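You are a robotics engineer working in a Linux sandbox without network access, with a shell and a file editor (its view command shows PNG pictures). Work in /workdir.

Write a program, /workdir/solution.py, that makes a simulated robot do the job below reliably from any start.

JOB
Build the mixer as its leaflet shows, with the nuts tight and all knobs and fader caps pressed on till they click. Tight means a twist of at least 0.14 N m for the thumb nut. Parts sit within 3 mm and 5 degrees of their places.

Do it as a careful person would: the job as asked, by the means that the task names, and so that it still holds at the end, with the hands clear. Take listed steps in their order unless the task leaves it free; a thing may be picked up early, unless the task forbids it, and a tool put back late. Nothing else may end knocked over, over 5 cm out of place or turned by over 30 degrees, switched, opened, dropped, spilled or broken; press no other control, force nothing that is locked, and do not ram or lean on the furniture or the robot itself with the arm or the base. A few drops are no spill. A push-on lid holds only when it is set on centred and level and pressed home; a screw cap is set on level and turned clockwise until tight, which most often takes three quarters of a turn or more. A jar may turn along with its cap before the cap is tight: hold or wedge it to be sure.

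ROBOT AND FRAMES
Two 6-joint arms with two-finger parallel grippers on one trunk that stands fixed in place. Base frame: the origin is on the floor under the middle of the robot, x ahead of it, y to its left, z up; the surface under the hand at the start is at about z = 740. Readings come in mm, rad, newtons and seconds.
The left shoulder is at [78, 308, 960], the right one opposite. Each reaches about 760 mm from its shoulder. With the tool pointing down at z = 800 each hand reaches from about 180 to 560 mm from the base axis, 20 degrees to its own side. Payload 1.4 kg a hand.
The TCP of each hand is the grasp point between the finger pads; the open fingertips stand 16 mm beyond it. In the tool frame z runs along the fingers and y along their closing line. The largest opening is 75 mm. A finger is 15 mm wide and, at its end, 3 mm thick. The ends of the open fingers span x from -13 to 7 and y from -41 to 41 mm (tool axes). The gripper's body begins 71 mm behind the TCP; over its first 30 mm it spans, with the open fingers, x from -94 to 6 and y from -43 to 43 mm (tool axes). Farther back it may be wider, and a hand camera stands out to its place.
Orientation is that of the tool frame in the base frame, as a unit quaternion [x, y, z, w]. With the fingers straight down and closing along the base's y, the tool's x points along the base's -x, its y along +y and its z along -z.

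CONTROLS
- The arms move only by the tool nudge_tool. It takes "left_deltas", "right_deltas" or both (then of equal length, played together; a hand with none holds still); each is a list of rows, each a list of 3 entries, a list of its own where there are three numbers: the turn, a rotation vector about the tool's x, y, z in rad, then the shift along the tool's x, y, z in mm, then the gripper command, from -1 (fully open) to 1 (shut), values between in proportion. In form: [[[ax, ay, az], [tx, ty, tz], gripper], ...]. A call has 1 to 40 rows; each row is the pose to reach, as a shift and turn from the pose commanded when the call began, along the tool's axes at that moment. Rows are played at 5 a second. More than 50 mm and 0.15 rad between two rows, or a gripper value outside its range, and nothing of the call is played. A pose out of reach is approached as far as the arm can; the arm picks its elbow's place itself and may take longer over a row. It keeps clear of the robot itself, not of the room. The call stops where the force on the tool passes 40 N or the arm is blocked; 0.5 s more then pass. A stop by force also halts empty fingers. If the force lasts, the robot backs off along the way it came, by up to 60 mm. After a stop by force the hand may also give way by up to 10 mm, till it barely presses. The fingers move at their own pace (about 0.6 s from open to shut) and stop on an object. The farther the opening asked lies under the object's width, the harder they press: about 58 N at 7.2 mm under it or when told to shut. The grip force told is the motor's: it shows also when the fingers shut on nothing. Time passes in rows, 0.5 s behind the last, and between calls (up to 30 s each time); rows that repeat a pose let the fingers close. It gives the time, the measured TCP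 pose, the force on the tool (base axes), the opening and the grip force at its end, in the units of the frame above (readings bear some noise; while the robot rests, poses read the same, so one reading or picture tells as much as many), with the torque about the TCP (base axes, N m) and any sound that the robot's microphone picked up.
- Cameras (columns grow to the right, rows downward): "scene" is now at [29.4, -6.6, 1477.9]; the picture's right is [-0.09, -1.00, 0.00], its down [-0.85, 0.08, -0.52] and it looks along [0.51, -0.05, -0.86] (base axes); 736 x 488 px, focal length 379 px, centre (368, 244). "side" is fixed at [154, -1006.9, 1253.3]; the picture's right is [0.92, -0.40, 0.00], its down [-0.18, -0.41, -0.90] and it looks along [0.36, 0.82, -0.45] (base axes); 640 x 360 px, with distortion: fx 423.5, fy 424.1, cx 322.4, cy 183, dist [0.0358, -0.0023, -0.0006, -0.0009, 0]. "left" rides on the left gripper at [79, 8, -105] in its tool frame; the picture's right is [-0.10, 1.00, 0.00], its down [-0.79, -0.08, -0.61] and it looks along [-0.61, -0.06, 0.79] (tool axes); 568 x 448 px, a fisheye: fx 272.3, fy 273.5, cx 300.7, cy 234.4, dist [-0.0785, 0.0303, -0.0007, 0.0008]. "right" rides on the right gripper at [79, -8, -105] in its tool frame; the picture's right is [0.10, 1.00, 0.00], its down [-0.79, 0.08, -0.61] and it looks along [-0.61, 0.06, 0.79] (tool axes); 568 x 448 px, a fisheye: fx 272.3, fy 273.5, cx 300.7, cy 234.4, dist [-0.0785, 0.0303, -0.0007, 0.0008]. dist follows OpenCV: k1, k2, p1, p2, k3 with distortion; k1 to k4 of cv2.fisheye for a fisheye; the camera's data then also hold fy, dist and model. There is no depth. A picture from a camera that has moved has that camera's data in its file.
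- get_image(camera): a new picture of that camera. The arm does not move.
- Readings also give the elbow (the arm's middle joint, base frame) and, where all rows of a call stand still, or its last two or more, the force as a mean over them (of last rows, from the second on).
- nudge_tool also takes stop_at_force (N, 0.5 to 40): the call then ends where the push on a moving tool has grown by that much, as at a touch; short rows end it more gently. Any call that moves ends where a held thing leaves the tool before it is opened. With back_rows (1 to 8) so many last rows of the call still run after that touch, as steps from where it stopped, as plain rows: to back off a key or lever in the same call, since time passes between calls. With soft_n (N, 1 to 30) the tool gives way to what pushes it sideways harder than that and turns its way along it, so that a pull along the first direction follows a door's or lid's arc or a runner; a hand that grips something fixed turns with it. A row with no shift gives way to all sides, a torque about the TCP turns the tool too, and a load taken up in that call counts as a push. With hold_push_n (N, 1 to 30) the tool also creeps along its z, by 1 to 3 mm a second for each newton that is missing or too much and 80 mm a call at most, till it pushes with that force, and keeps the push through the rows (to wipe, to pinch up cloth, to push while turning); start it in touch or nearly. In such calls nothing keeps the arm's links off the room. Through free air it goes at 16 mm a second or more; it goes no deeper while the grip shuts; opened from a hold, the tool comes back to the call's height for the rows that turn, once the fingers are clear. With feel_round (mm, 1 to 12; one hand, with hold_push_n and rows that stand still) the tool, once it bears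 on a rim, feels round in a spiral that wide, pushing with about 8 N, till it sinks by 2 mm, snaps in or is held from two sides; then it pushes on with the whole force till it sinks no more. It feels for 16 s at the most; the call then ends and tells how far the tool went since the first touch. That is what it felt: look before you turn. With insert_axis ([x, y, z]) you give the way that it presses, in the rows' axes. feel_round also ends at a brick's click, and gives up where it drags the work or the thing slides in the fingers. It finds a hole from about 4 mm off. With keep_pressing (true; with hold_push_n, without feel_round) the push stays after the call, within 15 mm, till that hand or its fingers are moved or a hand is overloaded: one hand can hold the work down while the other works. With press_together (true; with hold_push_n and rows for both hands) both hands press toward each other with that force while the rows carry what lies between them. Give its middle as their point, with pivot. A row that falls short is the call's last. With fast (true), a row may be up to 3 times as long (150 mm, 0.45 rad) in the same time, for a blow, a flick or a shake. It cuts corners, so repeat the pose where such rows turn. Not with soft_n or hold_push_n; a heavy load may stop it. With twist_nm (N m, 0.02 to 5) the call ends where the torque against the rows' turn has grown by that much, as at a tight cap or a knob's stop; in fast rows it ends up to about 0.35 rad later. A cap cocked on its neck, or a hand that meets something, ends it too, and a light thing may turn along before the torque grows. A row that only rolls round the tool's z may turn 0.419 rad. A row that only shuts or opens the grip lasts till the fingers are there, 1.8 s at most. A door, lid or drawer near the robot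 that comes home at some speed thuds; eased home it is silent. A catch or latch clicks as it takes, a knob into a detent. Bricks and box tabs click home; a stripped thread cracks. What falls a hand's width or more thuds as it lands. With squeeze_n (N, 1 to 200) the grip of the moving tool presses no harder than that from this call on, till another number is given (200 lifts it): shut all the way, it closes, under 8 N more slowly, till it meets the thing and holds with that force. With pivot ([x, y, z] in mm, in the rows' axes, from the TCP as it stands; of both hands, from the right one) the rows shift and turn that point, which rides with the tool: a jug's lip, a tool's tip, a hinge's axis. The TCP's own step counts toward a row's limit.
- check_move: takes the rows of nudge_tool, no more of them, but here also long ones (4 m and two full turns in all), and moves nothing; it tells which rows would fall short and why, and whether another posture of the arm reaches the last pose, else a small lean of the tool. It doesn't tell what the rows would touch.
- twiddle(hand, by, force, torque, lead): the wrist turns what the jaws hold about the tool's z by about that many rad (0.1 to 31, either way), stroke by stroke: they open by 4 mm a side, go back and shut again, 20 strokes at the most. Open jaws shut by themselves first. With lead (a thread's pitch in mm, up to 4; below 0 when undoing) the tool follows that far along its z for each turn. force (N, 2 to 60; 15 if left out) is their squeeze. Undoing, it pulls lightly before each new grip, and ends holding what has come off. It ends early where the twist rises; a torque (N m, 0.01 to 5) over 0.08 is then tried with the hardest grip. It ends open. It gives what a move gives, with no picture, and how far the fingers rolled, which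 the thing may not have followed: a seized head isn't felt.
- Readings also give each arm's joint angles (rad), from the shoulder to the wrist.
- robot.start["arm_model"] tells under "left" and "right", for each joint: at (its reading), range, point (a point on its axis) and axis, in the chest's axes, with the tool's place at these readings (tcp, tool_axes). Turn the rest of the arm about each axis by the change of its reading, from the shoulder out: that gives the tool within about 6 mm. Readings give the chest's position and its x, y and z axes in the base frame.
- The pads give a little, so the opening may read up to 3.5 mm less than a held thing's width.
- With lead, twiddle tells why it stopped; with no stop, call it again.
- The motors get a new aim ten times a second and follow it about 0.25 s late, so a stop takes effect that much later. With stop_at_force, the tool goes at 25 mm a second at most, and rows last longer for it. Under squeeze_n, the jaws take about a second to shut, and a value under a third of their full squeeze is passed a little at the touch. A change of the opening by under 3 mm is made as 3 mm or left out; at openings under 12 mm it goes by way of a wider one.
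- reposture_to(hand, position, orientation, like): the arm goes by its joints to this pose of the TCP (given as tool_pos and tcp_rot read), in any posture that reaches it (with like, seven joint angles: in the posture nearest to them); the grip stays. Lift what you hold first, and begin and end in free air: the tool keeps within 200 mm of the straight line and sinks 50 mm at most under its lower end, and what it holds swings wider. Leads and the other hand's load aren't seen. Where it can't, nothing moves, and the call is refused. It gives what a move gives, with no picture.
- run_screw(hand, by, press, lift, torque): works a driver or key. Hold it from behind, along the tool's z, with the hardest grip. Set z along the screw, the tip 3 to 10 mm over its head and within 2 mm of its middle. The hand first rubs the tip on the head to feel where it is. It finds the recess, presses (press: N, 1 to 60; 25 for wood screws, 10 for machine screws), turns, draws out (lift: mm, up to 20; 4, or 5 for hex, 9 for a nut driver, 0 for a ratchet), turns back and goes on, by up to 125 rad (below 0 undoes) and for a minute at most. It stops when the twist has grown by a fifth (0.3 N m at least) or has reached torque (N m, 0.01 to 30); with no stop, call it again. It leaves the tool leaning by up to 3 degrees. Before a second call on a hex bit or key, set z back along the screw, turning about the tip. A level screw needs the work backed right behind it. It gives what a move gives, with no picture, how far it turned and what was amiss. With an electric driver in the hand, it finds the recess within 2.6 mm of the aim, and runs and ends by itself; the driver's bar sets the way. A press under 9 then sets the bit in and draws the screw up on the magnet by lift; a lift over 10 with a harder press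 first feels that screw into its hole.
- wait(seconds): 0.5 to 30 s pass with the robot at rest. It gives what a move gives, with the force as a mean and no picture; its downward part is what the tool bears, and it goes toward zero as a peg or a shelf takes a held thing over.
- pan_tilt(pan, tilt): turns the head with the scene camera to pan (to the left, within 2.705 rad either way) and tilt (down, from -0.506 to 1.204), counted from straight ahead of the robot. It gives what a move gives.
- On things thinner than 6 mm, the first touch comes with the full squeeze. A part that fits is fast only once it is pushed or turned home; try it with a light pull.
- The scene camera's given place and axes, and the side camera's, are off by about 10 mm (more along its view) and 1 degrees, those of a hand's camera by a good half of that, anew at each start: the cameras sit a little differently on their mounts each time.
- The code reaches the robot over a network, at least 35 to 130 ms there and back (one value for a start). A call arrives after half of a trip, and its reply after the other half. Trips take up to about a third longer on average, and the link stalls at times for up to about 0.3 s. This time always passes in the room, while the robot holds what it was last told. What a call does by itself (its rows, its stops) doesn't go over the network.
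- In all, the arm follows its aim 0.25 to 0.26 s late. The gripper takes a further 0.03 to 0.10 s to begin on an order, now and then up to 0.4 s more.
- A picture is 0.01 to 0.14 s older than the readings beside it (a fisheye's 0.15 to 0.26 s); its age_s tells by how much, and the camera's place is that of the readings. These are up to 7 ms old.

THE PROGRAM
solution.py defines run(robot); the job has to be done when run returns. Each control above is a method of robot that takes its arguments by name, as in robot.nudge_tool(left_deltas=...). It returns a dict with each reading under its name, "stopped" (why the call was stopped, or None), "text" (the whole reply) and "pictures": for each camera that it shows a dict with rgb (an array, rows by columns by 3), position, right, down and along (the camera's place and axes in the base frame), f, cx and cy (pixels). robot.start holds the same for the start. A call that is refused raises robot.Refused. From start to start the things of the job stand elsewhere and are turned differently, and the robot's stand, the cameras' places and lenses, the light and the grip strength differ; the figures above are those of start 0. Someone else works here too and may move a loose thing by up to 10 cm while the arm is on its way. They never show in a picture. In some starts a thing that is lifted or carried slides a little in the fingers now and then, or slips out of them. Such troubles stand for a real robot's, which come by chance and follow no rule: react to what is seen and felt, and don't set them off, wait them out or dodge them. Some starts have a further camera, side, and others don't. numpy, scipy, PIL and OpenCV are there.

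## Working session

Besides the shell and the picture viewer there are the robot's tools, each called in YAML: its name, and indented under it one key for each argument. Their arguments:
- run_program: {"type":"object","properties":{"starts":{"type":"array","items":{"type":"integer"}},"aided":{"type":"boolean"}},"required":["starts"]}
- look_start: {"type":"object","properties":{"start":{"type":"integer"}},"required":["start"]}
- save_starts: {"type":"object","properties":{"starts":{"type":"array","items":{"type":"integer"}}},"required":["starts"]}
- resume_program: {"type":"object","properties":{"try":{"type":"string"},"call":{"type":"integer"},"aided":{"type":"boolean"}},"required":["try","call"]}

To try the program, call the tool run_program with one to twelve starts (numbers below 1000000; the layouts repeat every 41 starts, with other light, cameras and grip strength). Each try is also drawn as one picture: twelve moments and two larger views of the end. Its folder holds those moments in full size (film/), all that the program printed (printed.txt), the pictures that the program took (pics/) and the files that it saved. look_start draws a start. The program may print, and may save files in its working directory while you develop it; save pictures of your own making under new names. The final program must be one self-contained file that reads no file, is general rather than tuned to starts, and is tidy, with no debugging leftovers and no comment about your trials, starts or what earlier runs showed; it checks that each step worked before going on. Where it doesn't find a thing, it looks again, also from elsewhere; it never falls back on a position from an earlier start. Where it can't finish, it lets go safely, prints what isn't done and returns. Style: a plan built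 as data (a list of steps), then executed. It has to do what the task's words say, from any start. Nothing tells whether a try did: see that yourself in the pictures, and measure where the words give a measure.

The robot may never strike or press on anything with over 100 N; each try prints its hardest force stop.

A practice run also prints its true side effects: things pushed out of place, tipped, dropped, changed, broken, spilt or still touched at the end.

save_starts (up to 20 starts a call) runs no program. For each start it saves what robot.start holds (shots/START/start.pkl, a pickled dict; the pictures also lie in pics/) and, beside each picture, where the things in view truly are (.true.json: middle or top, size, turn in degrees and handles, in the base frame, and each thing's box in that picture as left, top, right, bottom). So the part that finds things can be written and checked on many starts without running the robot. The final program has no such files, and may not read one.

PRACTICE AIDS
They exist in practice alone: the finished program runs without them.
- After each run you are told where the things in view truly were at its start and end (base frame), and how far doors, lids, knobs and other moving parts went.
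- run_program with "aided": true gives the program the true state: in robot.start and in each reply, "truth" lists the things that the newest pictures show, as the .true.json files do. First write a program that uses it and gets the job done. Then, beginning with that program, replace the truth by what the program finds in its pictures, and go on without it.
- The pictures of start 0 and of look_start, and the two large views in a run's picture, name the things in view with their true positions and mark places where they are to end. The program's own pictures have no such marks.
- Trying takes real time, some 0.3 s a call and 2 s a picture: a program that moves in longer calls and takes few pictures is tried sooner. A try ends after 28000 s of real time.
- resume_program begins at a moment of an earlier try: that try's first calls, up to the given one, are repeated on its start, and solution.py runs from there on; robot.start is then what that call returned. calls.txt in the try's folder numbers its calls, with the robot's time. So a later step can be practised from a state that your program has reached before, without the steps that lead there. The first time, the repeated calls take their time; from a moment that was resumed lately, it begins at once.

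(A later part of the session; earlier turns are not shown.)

```bash
cd /workdir && cp mixer.py solution.py && cat src/a_geometry.py src/b_vision.py
```

```text
"""Builds the kit mixer: cards, faceplate, thumb nuts, knobs and fader caps.

Lengths are in mm and angles in rad. Poses are 4 x 4 matrices in the robot's base frame unless a
name says otherwise. The hand cameras fit outline models of the parts to their pictures; the same
fits calibrate the arms, and every grasp and fit is steered and checked by them.
"""
import copy
import functools
import itertools

import cv2
import numpy as np
from numpy.linalg import inv, norm
from scipy.optimize import linprog
from scipy.spatial.transform import Rotation

TABLE = 740.0
UP = np.array([0.0, 0.0, 1.0])
DEG = np.pi / 180


class Trouble(Exception):
    """A step did not work."""


# ---------------------------------------------------------------- geometry

def pose(turn=np.eye(3), place=(0, 0, 0)):
    T = np.eye(4)
    T[:3, :3], T[:3, 3] = turn, place
    return T


def shift(x=0.0, y=0.0, z=0.0):
    return pose(place=(x, y, z))


def rotation(vector):
    return Rotation.from_rotvec(vector).as_matrix()


def rotation_vector(R):
    return Rotation.from_matrix(R[..., :3, :3]).as_rotvec()


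def about_z(angle):
    c, s = np.cos(angle), np.sin(angle)
    return np.array([[c, -s, 0], [s, c, 0], [0, 0, 1.0]])


def on_table(x, y, yaw=0.0):
    return pose(about_z(yaw), (x, y, TABLE))


def yaw_of(T):
    return np.arctan2(T[1, 0] - T[0, 1], T[0, 0] + T[1, 1])


def lean_of(T):
    return np.arccos(np.clip(T[2, 2], -1, 1))


def levelled(T):
    return pose(about_z(yaw_of(T)), T[:3, 3])


def wrap(angle, period=2 * np.pi):
    return (angle + period / 2) % period - period / 2


def apply(T, points):
    return np.asarray(points, float) @ T[:3, :3].T + T[:3, 3]


def twist(x):
    return pose(rotation(x[:3]), x[3:])


def twists(xs):
    poses = np.zeros(xs.shape[:-1] + (4, 4))
    poses[..., :3, :3], poses[..., :3, 3], poses[..., 3, 3] = rotation(xs.reshape(-1, 6)[:, :3]).reshape(*xs.shape[:-1], 3, 3), xs[..., 3:], 1
    return poses


def untwist(T):
    return np.r_[rotation_vector(T), T[:3, 3]]


def gap_between(A, B):
    """The turn and shift, along the base's axes, that take pose A to pose B."""
    return np.r_[rotation_vector(B[:3, :3] @ A[:3, :3].T), B[:3, 3] - A[:3, 3]]


def moved(T, gap):
    return pose(rotation(gap[:3]) @ T[:3, :3], T[:3, 3] + gap[3:])


def hand_pose(place, yaw, tilt):
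    """Fingers down, leaning by tilt so that they point towards yaw, and closing level across it."""
    return pose(about_z(yaw) @ rotation([0, -tilt, 0]) @ np.diag([-1.0, 1, -1]), place)


def backed(T, distance):
    """A tool pose drawn back as steeply upwards as its fingers can leave what lies between them."""
    way = UP - T[2, 1] * T[:3, 1]
    return shift(*(distance * way / norm(way))) @ T


# ---------------------------------------------------------------- kinematics

ARM_BASE = np.array([60.0, 300.0, 960.0])
SHOULDER_AHEAD, UPPER_ARM, FOREARM, FOREARM_BEND, WRIST_LINK = 20.0, 264.0, 252.25, 0.2402, 74.0
TCP_FROM_WRIST = np.array([44.0, 0.0, 166.3])
JOINT_LOW = np.array([-2.4, -1.4, 0.75, -1.44, 0.2, -1.93])
JOINT_HIGH = np.array([2.4, 1.9, 2.8, 1.44, 2.94, 1.93])


def forward(q, side):
    """The tool pose at joint angles q and its Jacobian (turn, shift). side: 1 left, -1 right."""
    across = np.array([-np.sin(q[0]), np.cos(q[0]), 0])
    out = np.cross(across, UP)
    pitches = np.cumsum(q[1:4]) - [0, FOREARM_BEND, 0]
    links = np.outer(np.sin(pitches), out) + np.outer(np.cos(pitches), UP)
    base = ARM_BASE * [1, side, 1]
    points = np.cumsum([base, SHOULDER_AHEAD * out, *(links * [[UPPER_ARM], [FOREARM], [WRIST_LINK]]), 0 * UP], 0)
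    hinge = np.cross(across, links[2])
    z = np.cos(q[4]) * across + np.sin(q[4]) * links[2]
    x = np.cos(q[5]) * hinge + np.sin(q[5]) * np.cross(z, hinge)
    R = np.c_[x, np.cross(z, x), z]
    tcp = points[-1] + R @ TCP_FROM_WRIST
    axes = np.array([UP, across, across, across, hinge, z])
    return pose(R, tcp), np.vstack([axes.T, np.cross(axes, tcp - points).T])


def backward(T, side):
    """Joint angles for one tool pose or many; out of reach the elbow's angle falls below its bend."""
    x, z = T[..., :3, 0], T[..., :3, 2]
    wrist = T[..., :3, 3] - T[..., :3, :3] @ TCP_FROM_WRIST - ARM_BASE * [1, side, 1]
    swing = np.arctan2(wrist[..., 1], wrist[..., 0])
    c, s = np.cos(swing), np.sin(swing)
    pitch = np.arctan2(z[..., 0] * c + z[..., 1] * s, z[..., 2]) % (2 * np.pi)
    hinge = np.stack([np.cos(pitch) * c, np.cos(pitch) * s, -np.sin(pitch)], -1)
    roll = np.arctan2((x * np.cross(z, hinge)).sum(-1), (x * hinge).sum(-1))
    out = norm(wrist[..., :2], axis=-1) - SHOULDER_AHEAD - WRIST_LINK * np.sin(pitch)
    up = wrist[..., 2] - WRIST_LINK * np.cos(pitch)
    cosine = (out ** 2 + up ** 2 - UPPER_ARM ** 2 - FOREARM ** 2) / (2 * UPPER_ARM * FOREARM)
    bend = np.arccos(np.clip(cosine, -1, 1))
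    shoulder = np.arctan2(out, up) - np.arctan2(FOREARM * np.sin(bend), UPPER_ARM + FOREARM * np.cos(bend))
    elbow = bend + FOREARM_BEND
    return np.stack([swing, shoulder, elbow - np.maximum(cosine - 1, 0), pitch - shoulder - elbow,
                     np.arccos(np.clip(z[..., 1] * c - z[..., 0] * s, -1, 1)), roll], -1)


def ease(T, side):
    """How far (rad) the joints stay inside their comfortable ranges at a tool pose; below 0 outside."""
    q = backward(np.asarray(T), side)
    return np.minimum(q - JOINT_LOW, JOINT_HIGH - q).min(-1)


# ---------------------------------------------------------------- pictures and outline fitting

ANY = (-1, -1, -1)
OPPONENT = np.array([[0.4, 0.55, 0.25], [0.95, -1.05, 0.1], [0.45, 0.45, -0.9]])
BODY_ROW = 325  # the gripper's body fills a hand camera's picture from this row on


class Picture:
    """A camera's picture with its lens model. Points are in the camera's own frame."""

    def __init__(self, data):
        self.rgb = np.asarray(data["rgb"])
        axes = Rotation.from_matrix(np.array([data["right"], data["down"], data["along"]]).T)
        self.pose = pose(axes.as_matrix(), data["position"])
        self.focal = np.array([data["f"], data.get("fy", data["f"])])
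        self.centre = np.array([data["cx"], data["cy"]])
        self.fisheye = data["dist"] if data.get("model") == "fisheye" else None

    def stretch(self, angle):
        return np.polyval([*self.fisheye[::-1], 1], angle ** 2)

    def project(self, points):
        if self.fisheye is None:
            return points[..., :2] / points[..., 2:] * self.focal + self.centre
        radius = norm(points[..., :2], axis=-1) + 1e-9
        angle = np.minimum(np.arctan2(radius, points[..., 2]), 1.6)
        return points[..., :2] * (angle * self.stretch(angle) / radius)[..., None] * self.focal + self.centre

    def rays(self, pixels):
        flat = (np.asarray(pixels, float) - self.centre) / self.focal
        radius = norm(flat, axis=-1) + 1e-9
        angle = np.arctan(radius)
        if self.fisheye is not None:
            for _ in range(8):
                angle = radius / self.stretch(angle)
        return np.concatenate([flat * (np.sin(angle) / radius)[..., None], np.cos(angle)[..., None]], -1)

    def shows(self, pixels, rim=5):
        rows, columns = self.rgb.shape[:2]
        if self.fisheye is None:
            return ((pixels > rim) & (pixels < [columns - 1 - rim, rows - 1 - rim])).all(-1)
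        inside = ((pixels > rim) & (pixels < [columns - 1 - rim, BODY_ROW])).all(-1)
        return inside & (norm((pixels - self.centre) / self.focal, axis=-1) < 0.98)

    def colours(self, pixels):
        pixels = pixels.astype(np.float32)
        return cv2.remap(self.rgb, pixels[..., 0], pixels[..., 1], cv2.INTER_LINEAR).astype(float)

    @functools.lru_cache(maxsize=4)
    def gradients(self, blur):
        smooth = cv2.GaussianBlur(self.rgb.astype(np.float32), (0, 0), blur)
        level = cv2.GaussianBlur(smooth.mean(2), (0, 0), 3)[..., None]
        gain = (130 / (level + 30)) ** 0.7 * blur / 8
        smooth = smooth @ OPPONENT.T.astype(np.float32)
        return [cv2.Sobel(smooth, cv2.CV_32F, *way) * gain for way in ((1, 0), (0, 1))]


class Solid:
    """A convex body between two matching polygons. flat: a mark on a surface; vivid: known by its hue alone."""

    def __init__(self, lower, upper, top, side=None, tracked=True, flat=False, vivid=False):
        V = self.corners = np.vstack([lower, upper]).astype(float)
        n = len(lower)
        i, j = np.arange(n), (np.arange(n) + 1) % n
        self.middle = V.mean(0)
        self.radius = norm(V - self.middle, axis=1).max()
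        normals = np.vstack([np.cross(V[j + n] - V[i], V[i + n] - V[j]), np.cross(V[1] - V[0], V[2] - V[1]),
                             np.cross(V[n + 1] - V[n], V[n + 2] - V[n + 1])])
        faces = np.vstack([(V[i] + V[j] + V[i + n] + V[j + n]) / 4, V[:n].mean(0), V[n:].mean(0)])
        outward = np.sign(((faces - self.middle) * normals).sum(1))
        self.normals = normals * (outward / norm(normals, axis=1))[:, None]
        self.offsets = (self.normals * faces).sum(1)
        edges = np.vstack([np.c_[i + n, j + n, i, 0 * i + n + 1], np.c_[i, j, i, 0 * i + n], np.c_[j, j + n, i, j]])
        self.edges = edges[:n] if flat else edges  # two corners and two faces each
        self.sharp = (self.normals[self.edges[:, 2]] * self.normals[self.edges[:, 3]]).sum(1) < 0.6
        side = np.multiply(top, 0.62) if side is None else side
        self.colours = np.where((self.normals[:, 2] > 0.6)[:, None] | flat, top, side).astype(float)
        self.tracked, self.vivid = tracked, vivid

    def at(self, T):
        other = copy.copy(self)
        other.corners, other.middle, other.normals = apply(T, self.corners), apply(T, self.middle), self.normals @ T[:3, :3].T
        other.offsets = self.offsets + other.normals @ T[:3, 3]
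        return other


def box(xs, ys, zs, *colours, **options):
    ring = [(xs[0], ys[0]), (xs[1], ys[0]), (xs[1], ys[1]), (xs[0], ys[1])]
    return Solid(*([(x, y, z) for x, y in ring] for z in zs), *colours, **options)


def around(middle, half):
    return middle - half, middle + half


def cylinder(x, y, radius, zs, *colours, sides=16, **options):
    angles = np.arange(sides) * 2 * np.pi / sides
    ring = np.c_[np.cos(angles), np.sin(angles)] * 2 / (1 + np.cos(np.pi / sides))
    rings = (np.c_[ring * r + (x, y), np.full(sides, z)] for r, z in zip(np.broadcast_to(radius, 2), zs))
    return Solid(*rings, *colours, **options)


def cast(scene, rays):
    """Colour, index and distance of the solid that each ray meets. scene: (solids, pose) pairs."""
    colour, index, depth = np.full((len(rays), 3), -1.0), np.full(len(rays), -1), np.full(len(rays), np.inf)
    count = itertools.count()
    for solids, T in scene:
        eye, ways = -T[:3, 3] @ T[:3, :3], rays @ T[:3, :3]
        for solid, k in zip(solids, count):
            sight = solid.middle - eye
            tangent = sight @ sight - solid.radius ** 2
            near = np.nonzero(ways @ sight > (np.sqrt(tangent) if tangent > 0 else -np.inf))[0]
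            if len(near):
                slope = ways[near] @ solid.normals.T
                reach = (solid.offsets - solid.normals @ eye) / np.where(abs(slope) < 1e-9, 1e-9, slope)
                entries = np.where(slope <= -1e-9, reach, -np.inf)
                entry, leave = entries.max(1), np.where(slope > -1e-9, reach, np.inf).min(1)
                hit = (0 < entry) & (entry < leave) & (entry < depth[near])
                near = near[hit]
                colour[near], index[near], depth[near] = solid.colours[entries.argmax(1)[hit]], k, entry[hit]
    return colour, index, depth


class Outline:
    """The visible edge points of a model, with their normals and colour steps in a picture."""

    def __init__(self, picture, solids, T, others=(), spacing=4.0):
        self.picture = picture
        eye = -T[:3, 3] @ T[:3, :3]
        ends, owner = [], []
        for k, solid in enumerate(solids):
            if solid.tracked:
                a, b = (solid.normals @ eye > solid.offsets)[solid.edges[:, 2:]].T
                ends.append(solid.corners[solid.edges[(a != b) | (a & b & solid.sharp), :2]])
                owner += [k] * len(ends[-1])
        ends = np.vstack(ends)
        lengths = norm(np.diff(picture.project(apply(T, ends)), axis=1)[:, 0], axis=1)
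        counts = np.minimum(lengths / spacing + np.arange(len(ends)) * 0.618 % 1, 60).astype(int)
        edge = np.repeat(np.arange(len(ends)), counts)
        part = (np.arange(len(edge)) - (np.cumsum(counts) - counts)[edge] + 0.5) / counts[edge]
        along = (ends[:, 1] - ends[:, 0])[edge]
        self.points, self.owner = ends[edge, 0] + part[:, None] * along, np.array(owner, int)[edge]
        self.pixels = picture.project(apply(T, self.points))
        along = picture.project(apply(T, self.points + along * 1e-3)) - self.pixels
        self.normals = along[:, ::-1] * [-1, 1] / (norm(along, axis=1)[:, None] + 1e-12)
        self.steps, self.vivid = np.zeros_like(self.points), np.array([solid.vivid for solid in solids])[self.owner]
        self.keep(picture.shows(self.pixels))
        beside = np.vstack([self.pixels + 0.6 * self.normals, self.pixels - 0.6 * self.normals])
        colour, index, depth = (np.array(np.split(a, 2)) for a in cast([(solids, T), *others], picture.rays(beside)))
        own = index == self.owner
        in_front = np.where(own, np.inf, depth).min(0) > norm(apply(T, self.points), axis=1) - 6
        unknown = colour[..., 0] < 0
        steps = (colour[0] - colour[1]) @ OPPONENT.T
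        sizes = norm(steps, axis=1)
        steps[self.vivid, 0] = 0
        self.steps = np.where(unknown.any(0)[:, None], 0, steps / (norm(steps, axis=1)[:, None] + 1e-9))
        self.keep(own.any(0) & in_front & (unknown.any(0) | (sizes > 22)) & ~(unknown.all(0) & own.all(0)))

    def __len__(self):
        return len(self.points)

    def keep(self, which):
        for name in ("points", "owner", "pixels", "normals", "steps", "vivid"):
            setattr(self, name, getattr(self, name)[which])

    def response(self, offsets, blur):
        """How strongly the picture shows each point's edge at the given pixel offsets from it."""
        at = (self.pixels[:, None] + offsets).astype(np.float32)
        gx, gy = (cv2.remap(g, at[..., 0], at[..., 1], cv2.INTER_CUBIC if blur < 1 else cv2.INTER_LINEAR)
                  for g in self.picture.gradients(blur))
        nx, ny = self.normals.T[..., None, None].astype(np.float32)
        across, along = gx * nx + gy * ny, gy * nx - gx * ny
        size = norm(across, axis=-1)
        terms = across * self.steps[:, None].astype(np.float32)
        hue = terms[..., 1] + terms[..., 2]
        expected = hue + np.where(self.vivid[:, None], np.minimum(0.7 * abs(across[..., 0]), 2 * hue), terms[..., 0])
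        match = np.where(self.steps.any(1)[:, None], expected, 0.7 * size)
        return match * np.clip(match / (np.hypot(size, 1.5 * norm(along, axis=-1)) + 1e-3), 0, 1)

    def nearest_edges(self, reach):
        """For each point the offset of the best edge along its normal, and a weight for it."""
        way = np.arange(-reach - 0.5, reach + 0.51, 0.5)
        offsets, aside = way[:, None] * self.normals[:, None], 0.8 * self.normals[:, None, ::-1] * [1, -1]
        r = sum(self.response(offsets + s * aside, 0.8 if reach < 6 else 1.2) for s in (-1, 1)) / 2
        mid = r[:, 1:-1]
        peaks = (mid >= r[:, :-2]) & (mid > r[:, 2:]) & (mid > 2.2)
        merit = peaks * mid / (mid + 6) * np.exp(-0.7 * (way[1:-1] / reach) ** 2)
        best = merit.argmax(1)
        a, b, c = (r[np.arange(len(r)), best + k] for k in range(3))
        between = 0.25 * np.clip((a - c) / np.minimum(a - 2 * b + c, -1e-6), -1, 1)
        return way[best + 1] + between, (merit.max(1) > 0) * b / (b + 6)

    def jacobian(self, T, normals):
        """Pixel shifts along the normals for a small turn and shift of the model in its own frame."""
        points = apply(T, self.points)
        pixels = self.picture.project(points)
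        slopes = np.stack([((self.picture.project(points + 0.01 * axis) - pixels) * normals).sum(1) * 100
                           for axis in T[:3, :3].T], 1)
        return np.c_[np.cross(self.points, slopes), slopes]


class Fit:
    """A model drawn onto a picture's edges, from `start`, and held near `guess` by `spread`."""

    def __init__(self, picture, solids, guess, spread, others=(), start=None, reaches=(10, 6, 4, 2.5, 2), spacing=4.0):
        self.pose, self.quality, self.merit = guess if start is None else start, 0.0, 0.0
        prior = np.diag(np.asarray(spread, float) ** -2)
        for reach in reaches:
            outline = Outline(picture, solids, self.pose, others, spacing)
            if len(outline) < 8:
                return
            offsets, strength = outline.nearest_edges(reach)
            A, away, x = outline.jacobian(self.pose, outline.normals), untwist(inv(guess) @ self.pose), np.zeros(6)
            for limit in np.geomspace(reach * 1.3, max(reach * 0.4, 1.3), 6):
                weights = strength * np.clip(1 - ((offsets - A @ x) / limit) ** 2, 0, 1) ** 2 / (reach * 0.35) ** 2
                x = np.linalg.solve(A.T @ (A * weights[:, None]) + prior, A.T @ (weights * offsets) - prior @ away)
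            self.pose = self.pose @ twist(x)
        self.outline, self.found = outline, (strength > 0) & (abs(offsets - A @ x) < 1)
        self.quality = self.found.mean()
        self.merit = self.quality * len(outline) ** 0.3


def likely_poses(picture, solids, T, others, slide, roll, zoom, count):
    """Poses near T whose outlines match best when slid (px), rolled and zoomed in the picture."""
    outline = Outline(picture, solids, T, others, 5.0)
    if len(outline) < 8:
        return []
    outline.keep(np.random.default_rng(0).permutation(len(outline))[:300])
    n, step, middle = len(outline), 2.5, outline.pixels.mean(0)
    spokes = outline.pixels - middle
    size = norm(spokes, axis=1).max()
    half, pad = int(slide / step) + 1, int(size * np.hypot(roll, zoom) / step) + 2
    line = np.arange(-half - pad, half + pad + 1) * step
    r = outline.response(np.stack(np.meshgrid(line, line), -1).reshape(-1, 2), 1.6).reshape(n, len(line), -1)
    windows = np.lib.stride_tricks.sliding_window_view(r / (r + 6), (2 * half + 1,) * 2, axis=(1, 2))
    trials = []
    for angle, scale in itertools.product(*(np.arange(-int(v * size / 4), int(v * size / 4) + 1) * 4 / size
                                            for v in (roll, zoom))):
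        warped = (1 + scale) * spokes @ about_z(angle)[:2, :2]
        column, row = (np.round((warped - spokes) / step).astype(int) + pad).T
        scores = windows[np.arange(n), row, column].sum(0)
        best = np.array(np.unravel_index(scores.argmax(), scores.shape))
        trials.append((scores.max(), middle + warped + step * (best[::-1] - half)))
    chosen, poses = [], []
    for _, pixels in sorted(trials, key=lambda trial: -trial[0]):
        if len(chosen) < count and all(norm(pixels - other, axis=1).mean() > 5 for other in chosen):
            chosen.append(pixels)
            X, damping = T, np.diag(np.array([0.01, 0.01, 0.05, 30, 30, 30]) ** -2)
            for _ in range(3):
                A = np.vstack([outline.jacobian(X, axis) for axis in np.eye(2)])
                miss = (pixels - picture.project(apply(X, outline.points))).T.ravel()
                X = X @ twist(np.linalg.solve(A.T @ A / n + damping, A.T @ miss / n))
            poses.append(X)
    return poses


def locate(picture, solids, guess, spread, others=(), slide=40, roll=6 * DEG, zoom=0.08, count=3):
    """The best fit of a model whose pose in the camera's frame is roughly known."""
    starts = [guess] + likely_poses(picture, solids, guess, others, slide, roll, zoom, count)
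    return max((Fit(picture, solids, guess, spread, others, start) for start in starts), key=lambda fit: fit.merit)
```

```bash
cd /workdir && cat src/c_models.py src/d_rig.py
```

```text
# ---------------------------------------------------------------- the kit and the fingers
# The mixer's frame has x towards the MAIN side, y towards the GAIN row and z up from its foot.

COLUMNS = (-69, -23, 23, 69)  # CH1, CH2, CH3, MAIN
GAIN_ROW, TONE_ROW, MAIN_ROW, FADER_ROW = 52, 14, -36, -38
STUDS = [(x, y) for x in (-111, 111) for y in (-76, 76)]
RACK_SLOTS = (-66, -22, 22, 66)
RACK_FLOOR, CASE_FLOOR, PLATE_FOOT, PLATE_TOP, STUD_TOP, SHAFT_TOP, LEVER_TOP = 6.0, 8.0, 50.0, 52.0, 60.5, 68.0, 63.0
HANDLE_X, HANDLE_Z = 111.0, 31.0
CARD_LYING = 6.0  # the height of a card's board when it lies flat
SIGNS = (-1, 1)
CREAM = (225, 215, 190)
GROUND = [box((-900, 900), (-900, 900), (-20, 0), (112, 130, 145), tracked=False)]
PLATE_GROUND = [box((-900, 900), (-900, 900), (-20, 0), CREAM, tracked=False)]


def shaft_rows(main):
    return GAIN_ROW, MAIN_ROW if main else TONE_ROW


def card_marks(main):
    """Points on a card, by the colour that shows there."""
    return {"red" if main else "green": [(0, y, z) for y in range(-66, 67, 12) for z in (10, 16, 22)],
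            "yellow": [(0, y, 3) for y in range(-24, 25, 8)],
            "teal": [(0, y + 3 * a, 33 + 3 * b) for y in shaft_rows(main) for a in SIGNS for b in SIGNS]}


def card_model(main, x=0.0, z=0.0):
    board = ((200, 75, 65), (125, 38, 25)) if main else ((70, 125, 75), (40, 58, 25))
    solids = [box(around(x, 1.26), (-72, 72), (z, z + 35.7), *board)]
    solids += [box(around(x, 2.4), (s * 72, s * 80), (z, z + 37.7), (62, 60, 60), (38, 35, 35)) for s in SIGNS]
    for y in shaft_rows(main):
        solids += [box(around(x, 5.85), around(y, 6.9), (z + 26.6, z + 39.5), (55, 90, 95), (40, 58, 52)),
                   cylinder(x, y, 2.5, (z + 39.5, z + 60), (170, 165, 160), (125, 115, 105), sides=10)]
    if not main:
        solids += [box(around(x, 4.7), around(FADER_ROW, 31.9), (z + 28.6, z + 39.7), ANY),
                   box(around(x, 1.2), around(FADER_ROW, 4), (z + 39.7, z + 55), ANY)]
    return solids


def stray_model(main):
    """A card that is in no slot shows its gold contacts, too."""
    return card_model(main) + [box(around(0, 1.3), (-28, 28), (0, 6), (190, 175, 80), (190, 175, 80))]


def rack_model():
    solids = [box((-88.2, 88.2), (-83.1, 83.1), (0, RACK_FLOOR), (155, 115, 75))]
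    for a, b in zip((-89.5, *RACK_SLOTS), (*RACK_SLOTS, 89.5)):
        solids += [box((a + 1.6, b - 1.6), around(s * 64, 4.9), (RACK_FLOOR, 26), (190, 140, 90), (110, 70, 35))
                   for s in SIGNS]
    return solids


def case_model():
    wall, red = ((80, 80, 82), (48, 48, 50)), (175, 50, 40)
    solids = [box((-122, 122), (-86, 86), (2, CASE_FLOOR), (35, 105, 55))]
    for s in SIGNS:
        solids += [box((-126.7, 126.7), (s * 85.9, s * 89.5), (2, PLATE_FOOT), *wall),
                   box((s * 122, s * 126.7), (-86, 86), (2, PLATE_FOOT), *wall),
                   box((s * 126.7, s * 137.1), (-90.7, 90.7), (2, 48.4), (125, 85, 60))]
        for x in COLUMNS:
            main = x == COLUMNS[-1]
            solids.append(box(around(x + s * 4.7, 1.75), (-29.6, 29.6), (CASE_FLOOR, 12.8), red if main else (40, 40, 40)))
            solids += [box(around(x + s * 6.2, 1.6), around(end * 78.9, 7.2), (CASE_FLOOR, 42.3), red if main else (200, 195, 175))
                       for end in SIGNS]
    for x, y in STUDS:
        solids += [cylinder(x, y, 5.5, (CASE_FLOOR, PLATE_FOOT), (170, 170, 170), ANY, sides=6, tracked=False),
                   cylinder(x, y, 1.9, (PLATE_FOOT, STUD_TOP), ANY, sides=8)]
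    return solids


def plate_model(z=0.0, hole=(85, 100, 110)):
    face = (z + 2, z + 2.02)
    solids = [box((-125, 125), (-90, 90), (z, face[0]), CREAM, CREAM)]
    for x in COLUMNS:
        main = x == COLUMNS[-1]
        solids += [cylinder(x, y, 4.35, face, hole, flat=True) for y in shaft_rows(main)]
        if not main:
            solids.append(box(around(x, 2.7), around(FADER_ROW, 28), face, hole, flat=True))
    solids += [cylinder(x, y, 3.4, face, hole, flat=True) for x, y in STUDS]
    for k, lamp in enumerate([(170, 60, 50), (200, 160, 60)] + [(75, 130, 70)] * 4):
        solids += [box(around(x, 3.1), around(23.1 - 5.83 * k, 1.6), face, lamp, flat=True) for x in (64, 74)]
    for x in (-HANDLE_X, HANDLE_X):
        solids += [cylinder(x, y, 5, (face[0], z + 30), ANY, sides=6, tracked=False) for y in (-32, 32)]
        solids.append(box(around(x, 4), (-36, 36), around(z + HANDLE_Z, 4), ANY, tracked=False))
    return solids


def round_model(profile, colour, vivid=True):
    """A turned part from its (radius, height) steps."""
    return [cylinder(0, 0, *zip(a, b), colour, colour, sides=20, vivid=vivid) for a, b in zip(profile, profile[1:])]


KNOB = ((8.5, 0), (8.5, 15.6), (7.1, 18))
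PART_MODELS = {
    "nut": [cylinder(0, 0, 6.5, (0, 4.4), ANY), cylinder(0, 0, 9.6, (4.4, 13), ANY, sides=20),
            cylinder(0, 0, 3.1, (13, 13.02), ANY, flat=True)],
    "red": round_model(KNOB, (140, 30, 28)),
    "blue": round_model(KNOB, (35, 65, 140)),
    "yellow": round_model(KNOB, (160, 125, 20)),
    "black": round_model(((14, 0), (14, 15.6), (12.6, 18)), (30, 30, 32), vivid=False),
    "cap": [box((-6.6, 6.6), (-11.9, 11.9), (0, 12.4), (215, 205, 195), (85, 85, 85)),
            box((-6.4, 6.4), (-0.6, 0.6), (12.4, 12.42), (60, 55, 50), flat=True)],
}


class Seat:
    """The place of a nut, knob or cap on the mixer, and the pin (stud, shaft or lever) that takes it."""

    def __init__(self, kind, x, y):
        self.kind, self.home = kind, shift(x, y, PLATE_TOP if kind == "nut" else PLATE_TOP + 2)
        self.top = shift(x, y, {"nut": STUD_TOP, "cap": LEVER_TOP}.get(kind, SHAFT_TOP))
        self.fast = False


def closed_model():
    """What shows of the mixer once the faceplate is on."""
    solids = [box((-126.7, 126.7), (-89.5, 89.5), (2, PLATE_FOOT), (48, 48, 50), (48, 48, 50), tracked=False)]
    solids += [box((s * 126.7, s * 137.1), (-90.7, 90.7), (2, 48.4), (125, 85, 60)) for s in SIGNS]
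    solids += [cylinder(x, y, 1.9, (PLATE_TOP, STUD_TOP), ANY, sides=8) for x, y in STUDS]
    for x in COLUMNS:
        main = x == COLUMNS[-1]
        solids += [cylinder(x, y, 2.5, (PLATE_TOP, SHAFT_TOP), (170, 165, 160), (125, 115, 105), sides=10)
                   for y in shaft_rows(main)]
        if not main:
            solids.append(box(around(x, 1.2), around(FADER_ROW, 4), (PLATE_TOP, LEVER_TOP), ANY))
    return solids + plate_model(PLATE_FOOT, (70, 65, 55))


# A finger's sections from tip to root, in the tool's frame: z, x from, x to, y from, y to.
FINGER = ((16, -4.7, 7.2, 0, 2.6), (-8.9, -24.8, 6.5, 0.3, 7.4), (-48, -65.8, 7.2, 4.2, 22.9), (-70, -89, 7, 4, 24))
# The outermost points of the gripper's body and of its camera.
HAND_CORNERS = np.array([(x, s * y, z, 1) for x, y, z in ((-97, 46, -68), (9, 46, -68), (112, 24, -119)) for s in SIGNS])


def finger_model(opening):
    solids = []
    for s in SIGNS:
        rings = [[(x, s * (opening / 2 + y), z) for x, y in ((x0, y0), (x1, y0), (x1, y1), (0.3 * x0 + 0.7 * x1, y1))]
                 for z, x0, x1, y0, y1 in FINGER]
        solids += [Solid(rings[k + 1], rings[k], (30, 30, 32), (30, 30, 32), tracked=k < 2) for k in range(3)]
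    return solids


# ---------------------------------------------------------------- the robot

LOOSE = (0.2, 0.2, 0.2, 50, 50, 50)
FULL_OPENING = 75.0
CRUISE = 130.0  # the height over the table at which the TCP clears everything of the kit
STRAIGHTEST_ELBOW = 0.52  # told to go straighter, the elbow may snap through
TRIM_LIMIT = np.array([0.1, 0.1, 0.1, 15, 15, 15])
BACKDROP = ([box((-5e3, 5e3), (-5e3, 5e3), (900, 910), (120, 125, 130), (120, 125, 130), tracked=False)], np.eye(4))


class Calibration:
    """A Kalman filter for the errors of both arms' readings and the places of the large things."""

    ARM_SPREAD = np.array([0.03, 0.03, 0.04, 0.06, 0.04, 0.05, 0.002, 0.006, 0.012, 0.012, 0.004, 0.008])
    NOISE = np.diag([0.004, 0.004, 0.003, 1.2, 1.2, 1.0]) ** 2
    THINGS = ("case", "rack", "plate")

    def __init__(self):
        self.state = np.zeros(2 * len(self.ARM_SPREAD) + 3 * len(self.THINGS))
        self.covariance = np.diag(np.r_[self.ARM_SPREAD, self.ARM_SPREAD, np.ones(3 * len(self.THINGS))] ** 2)
        for side in SIGNS:  # the fingertips are only some millimetres from where they are read
            self.update(self.effects(hand_pose((420, 200 * side, 850), 0, 0), side)[3:], np.zeros(3), 25 * np.eye(3))

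    def update(self, H, surprise, noise):
        S = H @ self.covariance @ H.T + noise
        if surprise @ np.linalg.solve(S, surprise) > 60:
            return False
        gain = self.covariance @ H.T @ inv(S)
        self.state += gain @ surprise
        self.covariance -= gain @ S @ gain.T
        return True

    def slot(self, thing):
        first = 2 * len(self.ARM_SPREAD) + 3 * self.THINGS.index(thing)
        return slice(first, first + 3)

    def place(self, thing):
        return on_table(*self.state[self.slot(thing)])

    def put(self, thing, T, spread=30.0):
        slot = self.slot(thing)
        self.state[slot] = *T[:2, 3], yaw_of(T)
        self.covariance[slot], self.covariance[:, slot] = 0, 0
        self.covariance[slot, slot] = np.diag([spread, spread, spread / 200]) ** 2

    def loosen(self, thing, spread):
        slot = self.slot(thing)
        self.covariance[slot, slot] += np.diag([spread, spread, spread / 150]) ** 2

    def effects(self, reading, side):
        """How joint offsets, sag under the arm's weight and a leaning base would move the tool."""
        q = backward(reading, side)
        J = forward(q, side)[1]
        lever = -(J[5] + np.cross(J[:3].T, reading[:3, :3] @ [-35, 0, -100])[:, 2]) / 100
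        lever[1:3] += np.array([5.8 * np.sin(q[1]), 0]) + 1.8 * np.sin(q[1] + q[2] - FOREARM_BEND)
        arm = reading[:3, 3] - ARM_BASE * [1, side, 1]
        H, first = np.zeros((6, len(self.state))), len(self.ARM_SPREAD) * (side < 0)
        H[:, first:first + len(self.ARM_SPREAD)] = np.c_[J, (J * lever)[:, 1:5],
                                                         np.vstack([np.eye(3), np.cross(np.eye(3), arm).T])[:, :2]]
        return H

    def true_pose(self, reading, side):
        return moved(reading, self.effects(reading, side) @ self.state)

    def reading_for(self, T, side):
        reading = T
        for _ in range(4):
            reading = moved(T, -self.effects(reading, side) @ self.state)
        return reading

    def learn(self, thing, reading, side, thing_in_tool, height=0.0):
        """Takes in one sighting; says whether it agreed with what is known."""
        place, slot = self.place(thing) @ shift(z=height), self.slot(thing)
        seen = place @ inv(thing_in_tool)
        surprise = gap_between(self.true_pose(reading, side), seen)
        H = self.effects(reading, side)
        H[3:5, slot][:, :2] = -np.eye(2)
        H[:, slot.stop - 1] = -np.r_[UP, np.cross(UP, seen[:3, 3] - place[:3, 3])]
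        return self.update(H, surprise, self.NOISE)


class Load:
    """What a hand holds: its model, its pose in the tool's frame and the range of its width in the fingers."""

    def __init__(self, kind, solids, hold, least, most):
        self.kind, self.solids, self.pose, self.least, self.most = kind, solids, inv(hold), least, most


class Arm:
    """One arm with its gripper and camera. Its goals are true poses; `aim` is what it was last told."""

    def __init__(self, rig, name, side):
        self.rig, self.name, self.side = rig, name, side
        self.read(rig.robot.start)
        self.aim, self.width = self.reading, self.opening
        self.trim, self.table_tint, self.load = np.zeros(6), None, None
        self.table_side = np.inf  # how far out the table ends on this arm's side; a wall may stand there
        self.tool_in_camera = inv(Picture(rig.robot.start["pictures"][name]).pose) @ self.reading

    def read(self, reply):
        turn, place = reply[self.name + "_tcp_rot"], reply[self.name + "_tool_pos"]
        self.reading = pose(Rotation.from_quat(turn).as_matrix(), place)
        self.opening = reply[self.name + "_opening"]
        self.force = np.array(reply[self.name + "_wrist_force"])

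    @property
    def pose(self):
        return self.rig.calibration.true_pose(self.reading, self.side)

    @property
    def camera(self):
        return self.pose @ inv(self.tool_in_camera)

    def aim_for(self, goal):
        aim = moved(self.rig.calibration.reading_for(goal, self.side), self.trim)
        inward = ARM_BASE[:2] * [1, self.side] - aim[:2, 3]
        for _ in range(60):
            if backward(aim, self.side)[2] > STRAIGHTEST_ELBOW:
                break
            aim = shift(*inward / norm(inward)) @ aim
        return aim

    def move(self, *goals, **options):
        return self.rig.move({self: goals}, **options)

    def settle(self, goal, within=0.8, turn=0.5 * DEG, tries=5, known=False):
        """Goes to a goal and takes out what friction and sag leave over. known: it was told to go there."""
        for k in range(tries):
            if (k or not known) and "blocked" in (self.move(goal)["stopped"] or ""):
                raise Trouble(f"the {self.name} arm is blocked")
            miss = gap_between(self.pose, goal)
            if norm(miss[3:]) < within and norm(miss[:3]) < turn:
                break
            if k < tries - 1:
                self.trim = np.clip(self.trim + 0.8 * miss, -TRIM_LIMIT, TRIM_LIMIT)

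    def drop_to(self, goal):
        """Comes down to a goal from above, again and again until friction leaves the hand right there."""
        for _ in range(5):
            self.move(shift(z=8) @ goal, goal, step=4.1)
            miss = gap_between(self.pose, goal)
            self.trim = np.clip(self.trim + 0.8 * miss, -TRIM_LIMIT, TRIM_LIMIT)
            if norm(miss[3:5]) < 0.6 and abs(miss[5]) < 1.5:
                break

    def room_aside(self, poses):
        """How far the gripper, its camera and the wrist's motor stay within the table's side, for one tool pose or many."""
        points = self.side * (HAND_CORNERS @ np.swapaxes(poses, -1, -2))[..., 1]
        wrist = poses[..., :2, 3] - poses[..., :2, :3] @ TCP_FROM_WRIST - ARM_BASE[:2] * [1, self.side]
        motor = ARM_BASE[1] + 35 + self.side * wrist[..., 1] * (1 + 70 / norm(wrist, axis=-1))
        return self.table_side - np.maximum(points.max(-1), motor)

    def off_the_wall(self, T):
        return shift(y=self.side * min(self.room_aside(T) - 15, 0)) @ T

    def within_reach(self, T):
        """The pose T, drawn back towards the shoulder if the arm cannot take it with ease."""
        T = self.off_the_wall(T)
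        inward = ARM_BASE[:2] * [1, self.side] - T[:2, 3]
        for back in range(0, 160, 2):
            nearer = shift(*(inward * back / norm(inward))) @ T
            if ease(nearer, self.side) > 0:
                return nearer
        raise Trouble(f"the {self.name} arm does not reach")

    def raised(self, T, height=CRUISE):
        return self.within_reach(shift(z=max(0, TABLE + height - T[2, 3])) @ T)

    def way_to(self, goal, height=CRUISE, step=35):
        """Up, across by even turns of the joints, and down."""
        start = self.pose if self.pose[2, 3] > TABLE + height else self.raised(self.pose, height)
        end = self.raised(goal, height)
        a, b = backward(start, self.side), backward(end, self.side)
        count = int(max(norm(gap_between(start, end)[3:]) / step, abs(b - a).max() / 0.12)) + 1
        return [self.off_the_wall(forward(a + (b - a) * k / count, self.side)[0]) for k in range(count + 1)] + [goal]

    def follow(self, way, width=None, **options):
        if self.move(*way, width=width, **options)["stopped"]:
            raise Trouble(f"the {self.name} arm was stopped on its way")

    def travel(self, goal, width=None):
        self.follow(self.way_to(goal), width)

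    def lower(self, goal):
        """Goes the last bit of the way gently, and gives up if the hand meets something."""
        self.move(goal, step=6, stop_at_force=20)
        if norm(gap_between(self.pose, goal)[3:]) > 4.5:
            self.move(goal, step=3, stop_at_force=12)
            if norm(gap_between(self.pose, goal)[3:]) > 4.5:
                raise Trouble(f"the {self.name} hand met something")
        self.settle(goal, 1.2, 1 * DEG, 2, known=True)

    def relax(self):
        """Takes the push off whatever the hand touches; the arm springs back by about 0.3 mm a newton."""
        for _ in range(3):
            self.move(shift(z=0.5 + 0.3 * max(self.force[2], 0)) @ self.pose, step=4, rest=2)
            if self.force[2] < 6:
                break

    def rise(self, height=CRUISE):
        clear = self.within_reach(backed(self.pose, 24))
        self.move(clear, self.raised(clear, height), step=20)

    def grip(self, width, squeeze=200):
        return self.rig.play({self: [self.aim] * (7 if squeeze < 200 else 3)}, width, squeeze_n=squeeze)

    def picture(self):
        return self.rig.picture(self.name)

    def fingers(self):
        return finger_model(self.opening), self.tool_in_camera

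    def carried(self):
        return [(self.load.solids, self.tool_in_camera @ self.load.pose)] if self.load else []

    def find_fingers(self, picture):
        """Learns from the fingers' outline how the camera really sits on the gripper."""
        fit = locate(picture, finger_model(self.opening), self.tool_in_camera, (0.008, 0.008, 0.008, 5, 5, 5),
                     [BACKDROP], slide=35, roll=0, zoom=0.12)
        if fit.quality > 0.7:
            self.tool_in_camera = fit.pose


class Rig:
    """The robot's controls, with both arms' readings kept up to date."""

    def __init__(self, robot):
        self.robot, self.calibration, self.clicks = robot, Calibration(), 0
        self.favourite_roll, self.setbacks = 0.0, (Trouble, ValueError, robot.Refused)
        self.left, self.right = self.arms = Arm(self, "left", 1), Arm(self, "right", -1)

    def other(self, arm):
        return self.left if arm is self.right else self.right

    def call(self, control, **arguments):
        reply = getattr(self.robot, control)(**arguments)
        for arm in self.arms:
            arm.read(reply)
        self.clicks += any(sound in str(reply.get("heard")) for sound in ("snap", "click"))
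        return reply

    def check_loads(self, reply):
        for arm in self.arms:
            if arm.load and (arm.opening < arm.load.least or "left the tool" in (reply["stopped"] or "")):
                lost, arm.load = arm.load, None
                raise Trouble(f"the {lost.kind} slipped out of the {arm.name} hand")

    def picture(self, camera):
        return Picture(self.robot.get_image(camera=camera)["pictures"][camera])

    def move(self, routes, width=None, step=40.0, turn=0.14, rest=1, **options):
        """Takes each arm through its goals on straight lines, together; the grip changes on the way."""
        aims = {arm: [arm.aim] + [arm.aim_for(goal) for goal in goals] for arm, goals in routes.items()}
        paths = {arm: [] for arm in routes}
        for leg in range(min(map(len, routes.values()))):
            gaps = {arm: gap_between(*aims[arm][leg:leg + 2]) for arm in routes}
            count = int(max(max(norm(gap[:3]) / turn, norm(gap[3:]) / step) for gap in gaps.values())) + 1
            for arm, gap in gaps.items():
                paths[arm] += [moved(aims[arm][leg], gap * (k + 1) / count) for k in range(count)]
        return self.play({arm: path + [aims[arm][-1]] * rest for arm, path in paths.items()}, width, **options)

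    def drag(self, routes):
        """Follows routes against friction, a stretch at a time; says whether the hands were stopped.

        A hand that sinks under its route is raised, or it would dig in. At the end the hands make up what they trail.
        """
        lags = {arm: np.zeros(3) for arm in routes}
        for last in range(0, min(map(len, routes.values())) + 3, 4):
            stretches = {arm: np.array(goals[max(last - 3, 0):last + 1]) for arm, goals in routes.items()}
            if self.move({arm: shift(z=lags[arm][2]) @ goals for arm, goals in stretches.items()}, step=14, rest=2)["stopped"]:
                return True
            for arm, goals in stretches.items():
                lags[arm] = np.clip(gap_between(arm.pose, goals[-1])[3:] + lags[arm] * UP, (-35, -35, 0), (35, 35, 22))
        ends = {arm: [shift(*lags[arm]) @ goals[-1]] for arm, goals in routes.items()}
        return max(norm(lag[:2]) for lag in lags.values()) > 5 and bool(self.move(ends, step=10, rest=3)["stopped"])

    def play(self, paths, width=None, **options):
        for first in range(0, max(map(len, paths.values())), 40):
            rows = {}
            for arm, path in paths.items():
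                widths = np.broadcast_to(arm.width if width is None else width, len(path))[first:first + 40]
                steps, arm.width = [untwist(inv(arm.aim) @ aim) for aim in path[first:first + 40]], widths[-1]
                grips = np.clip(1 - 2 * widths / FULL_OPENING, -1, 1).tolist()
                rows[arm.name + "_deltas"] = [[s[:3].tolist(), s[3:].tolist(), grip] for s, grip in zip(steps, grips)]
            reply = self.call("nudge_tool", **rows, **options)
            if "out of reach" in reply["text"]:
                reply["stopped"] = reply["stopped"] or "out of reach"
            for arm, path in paths.items():
                arm.aim = arm.reading if reply["stopped"] else path[first:first + 40][-1]
            self.check_loads(reply)
            if reply["stopped"]:
                break
        return reply
```

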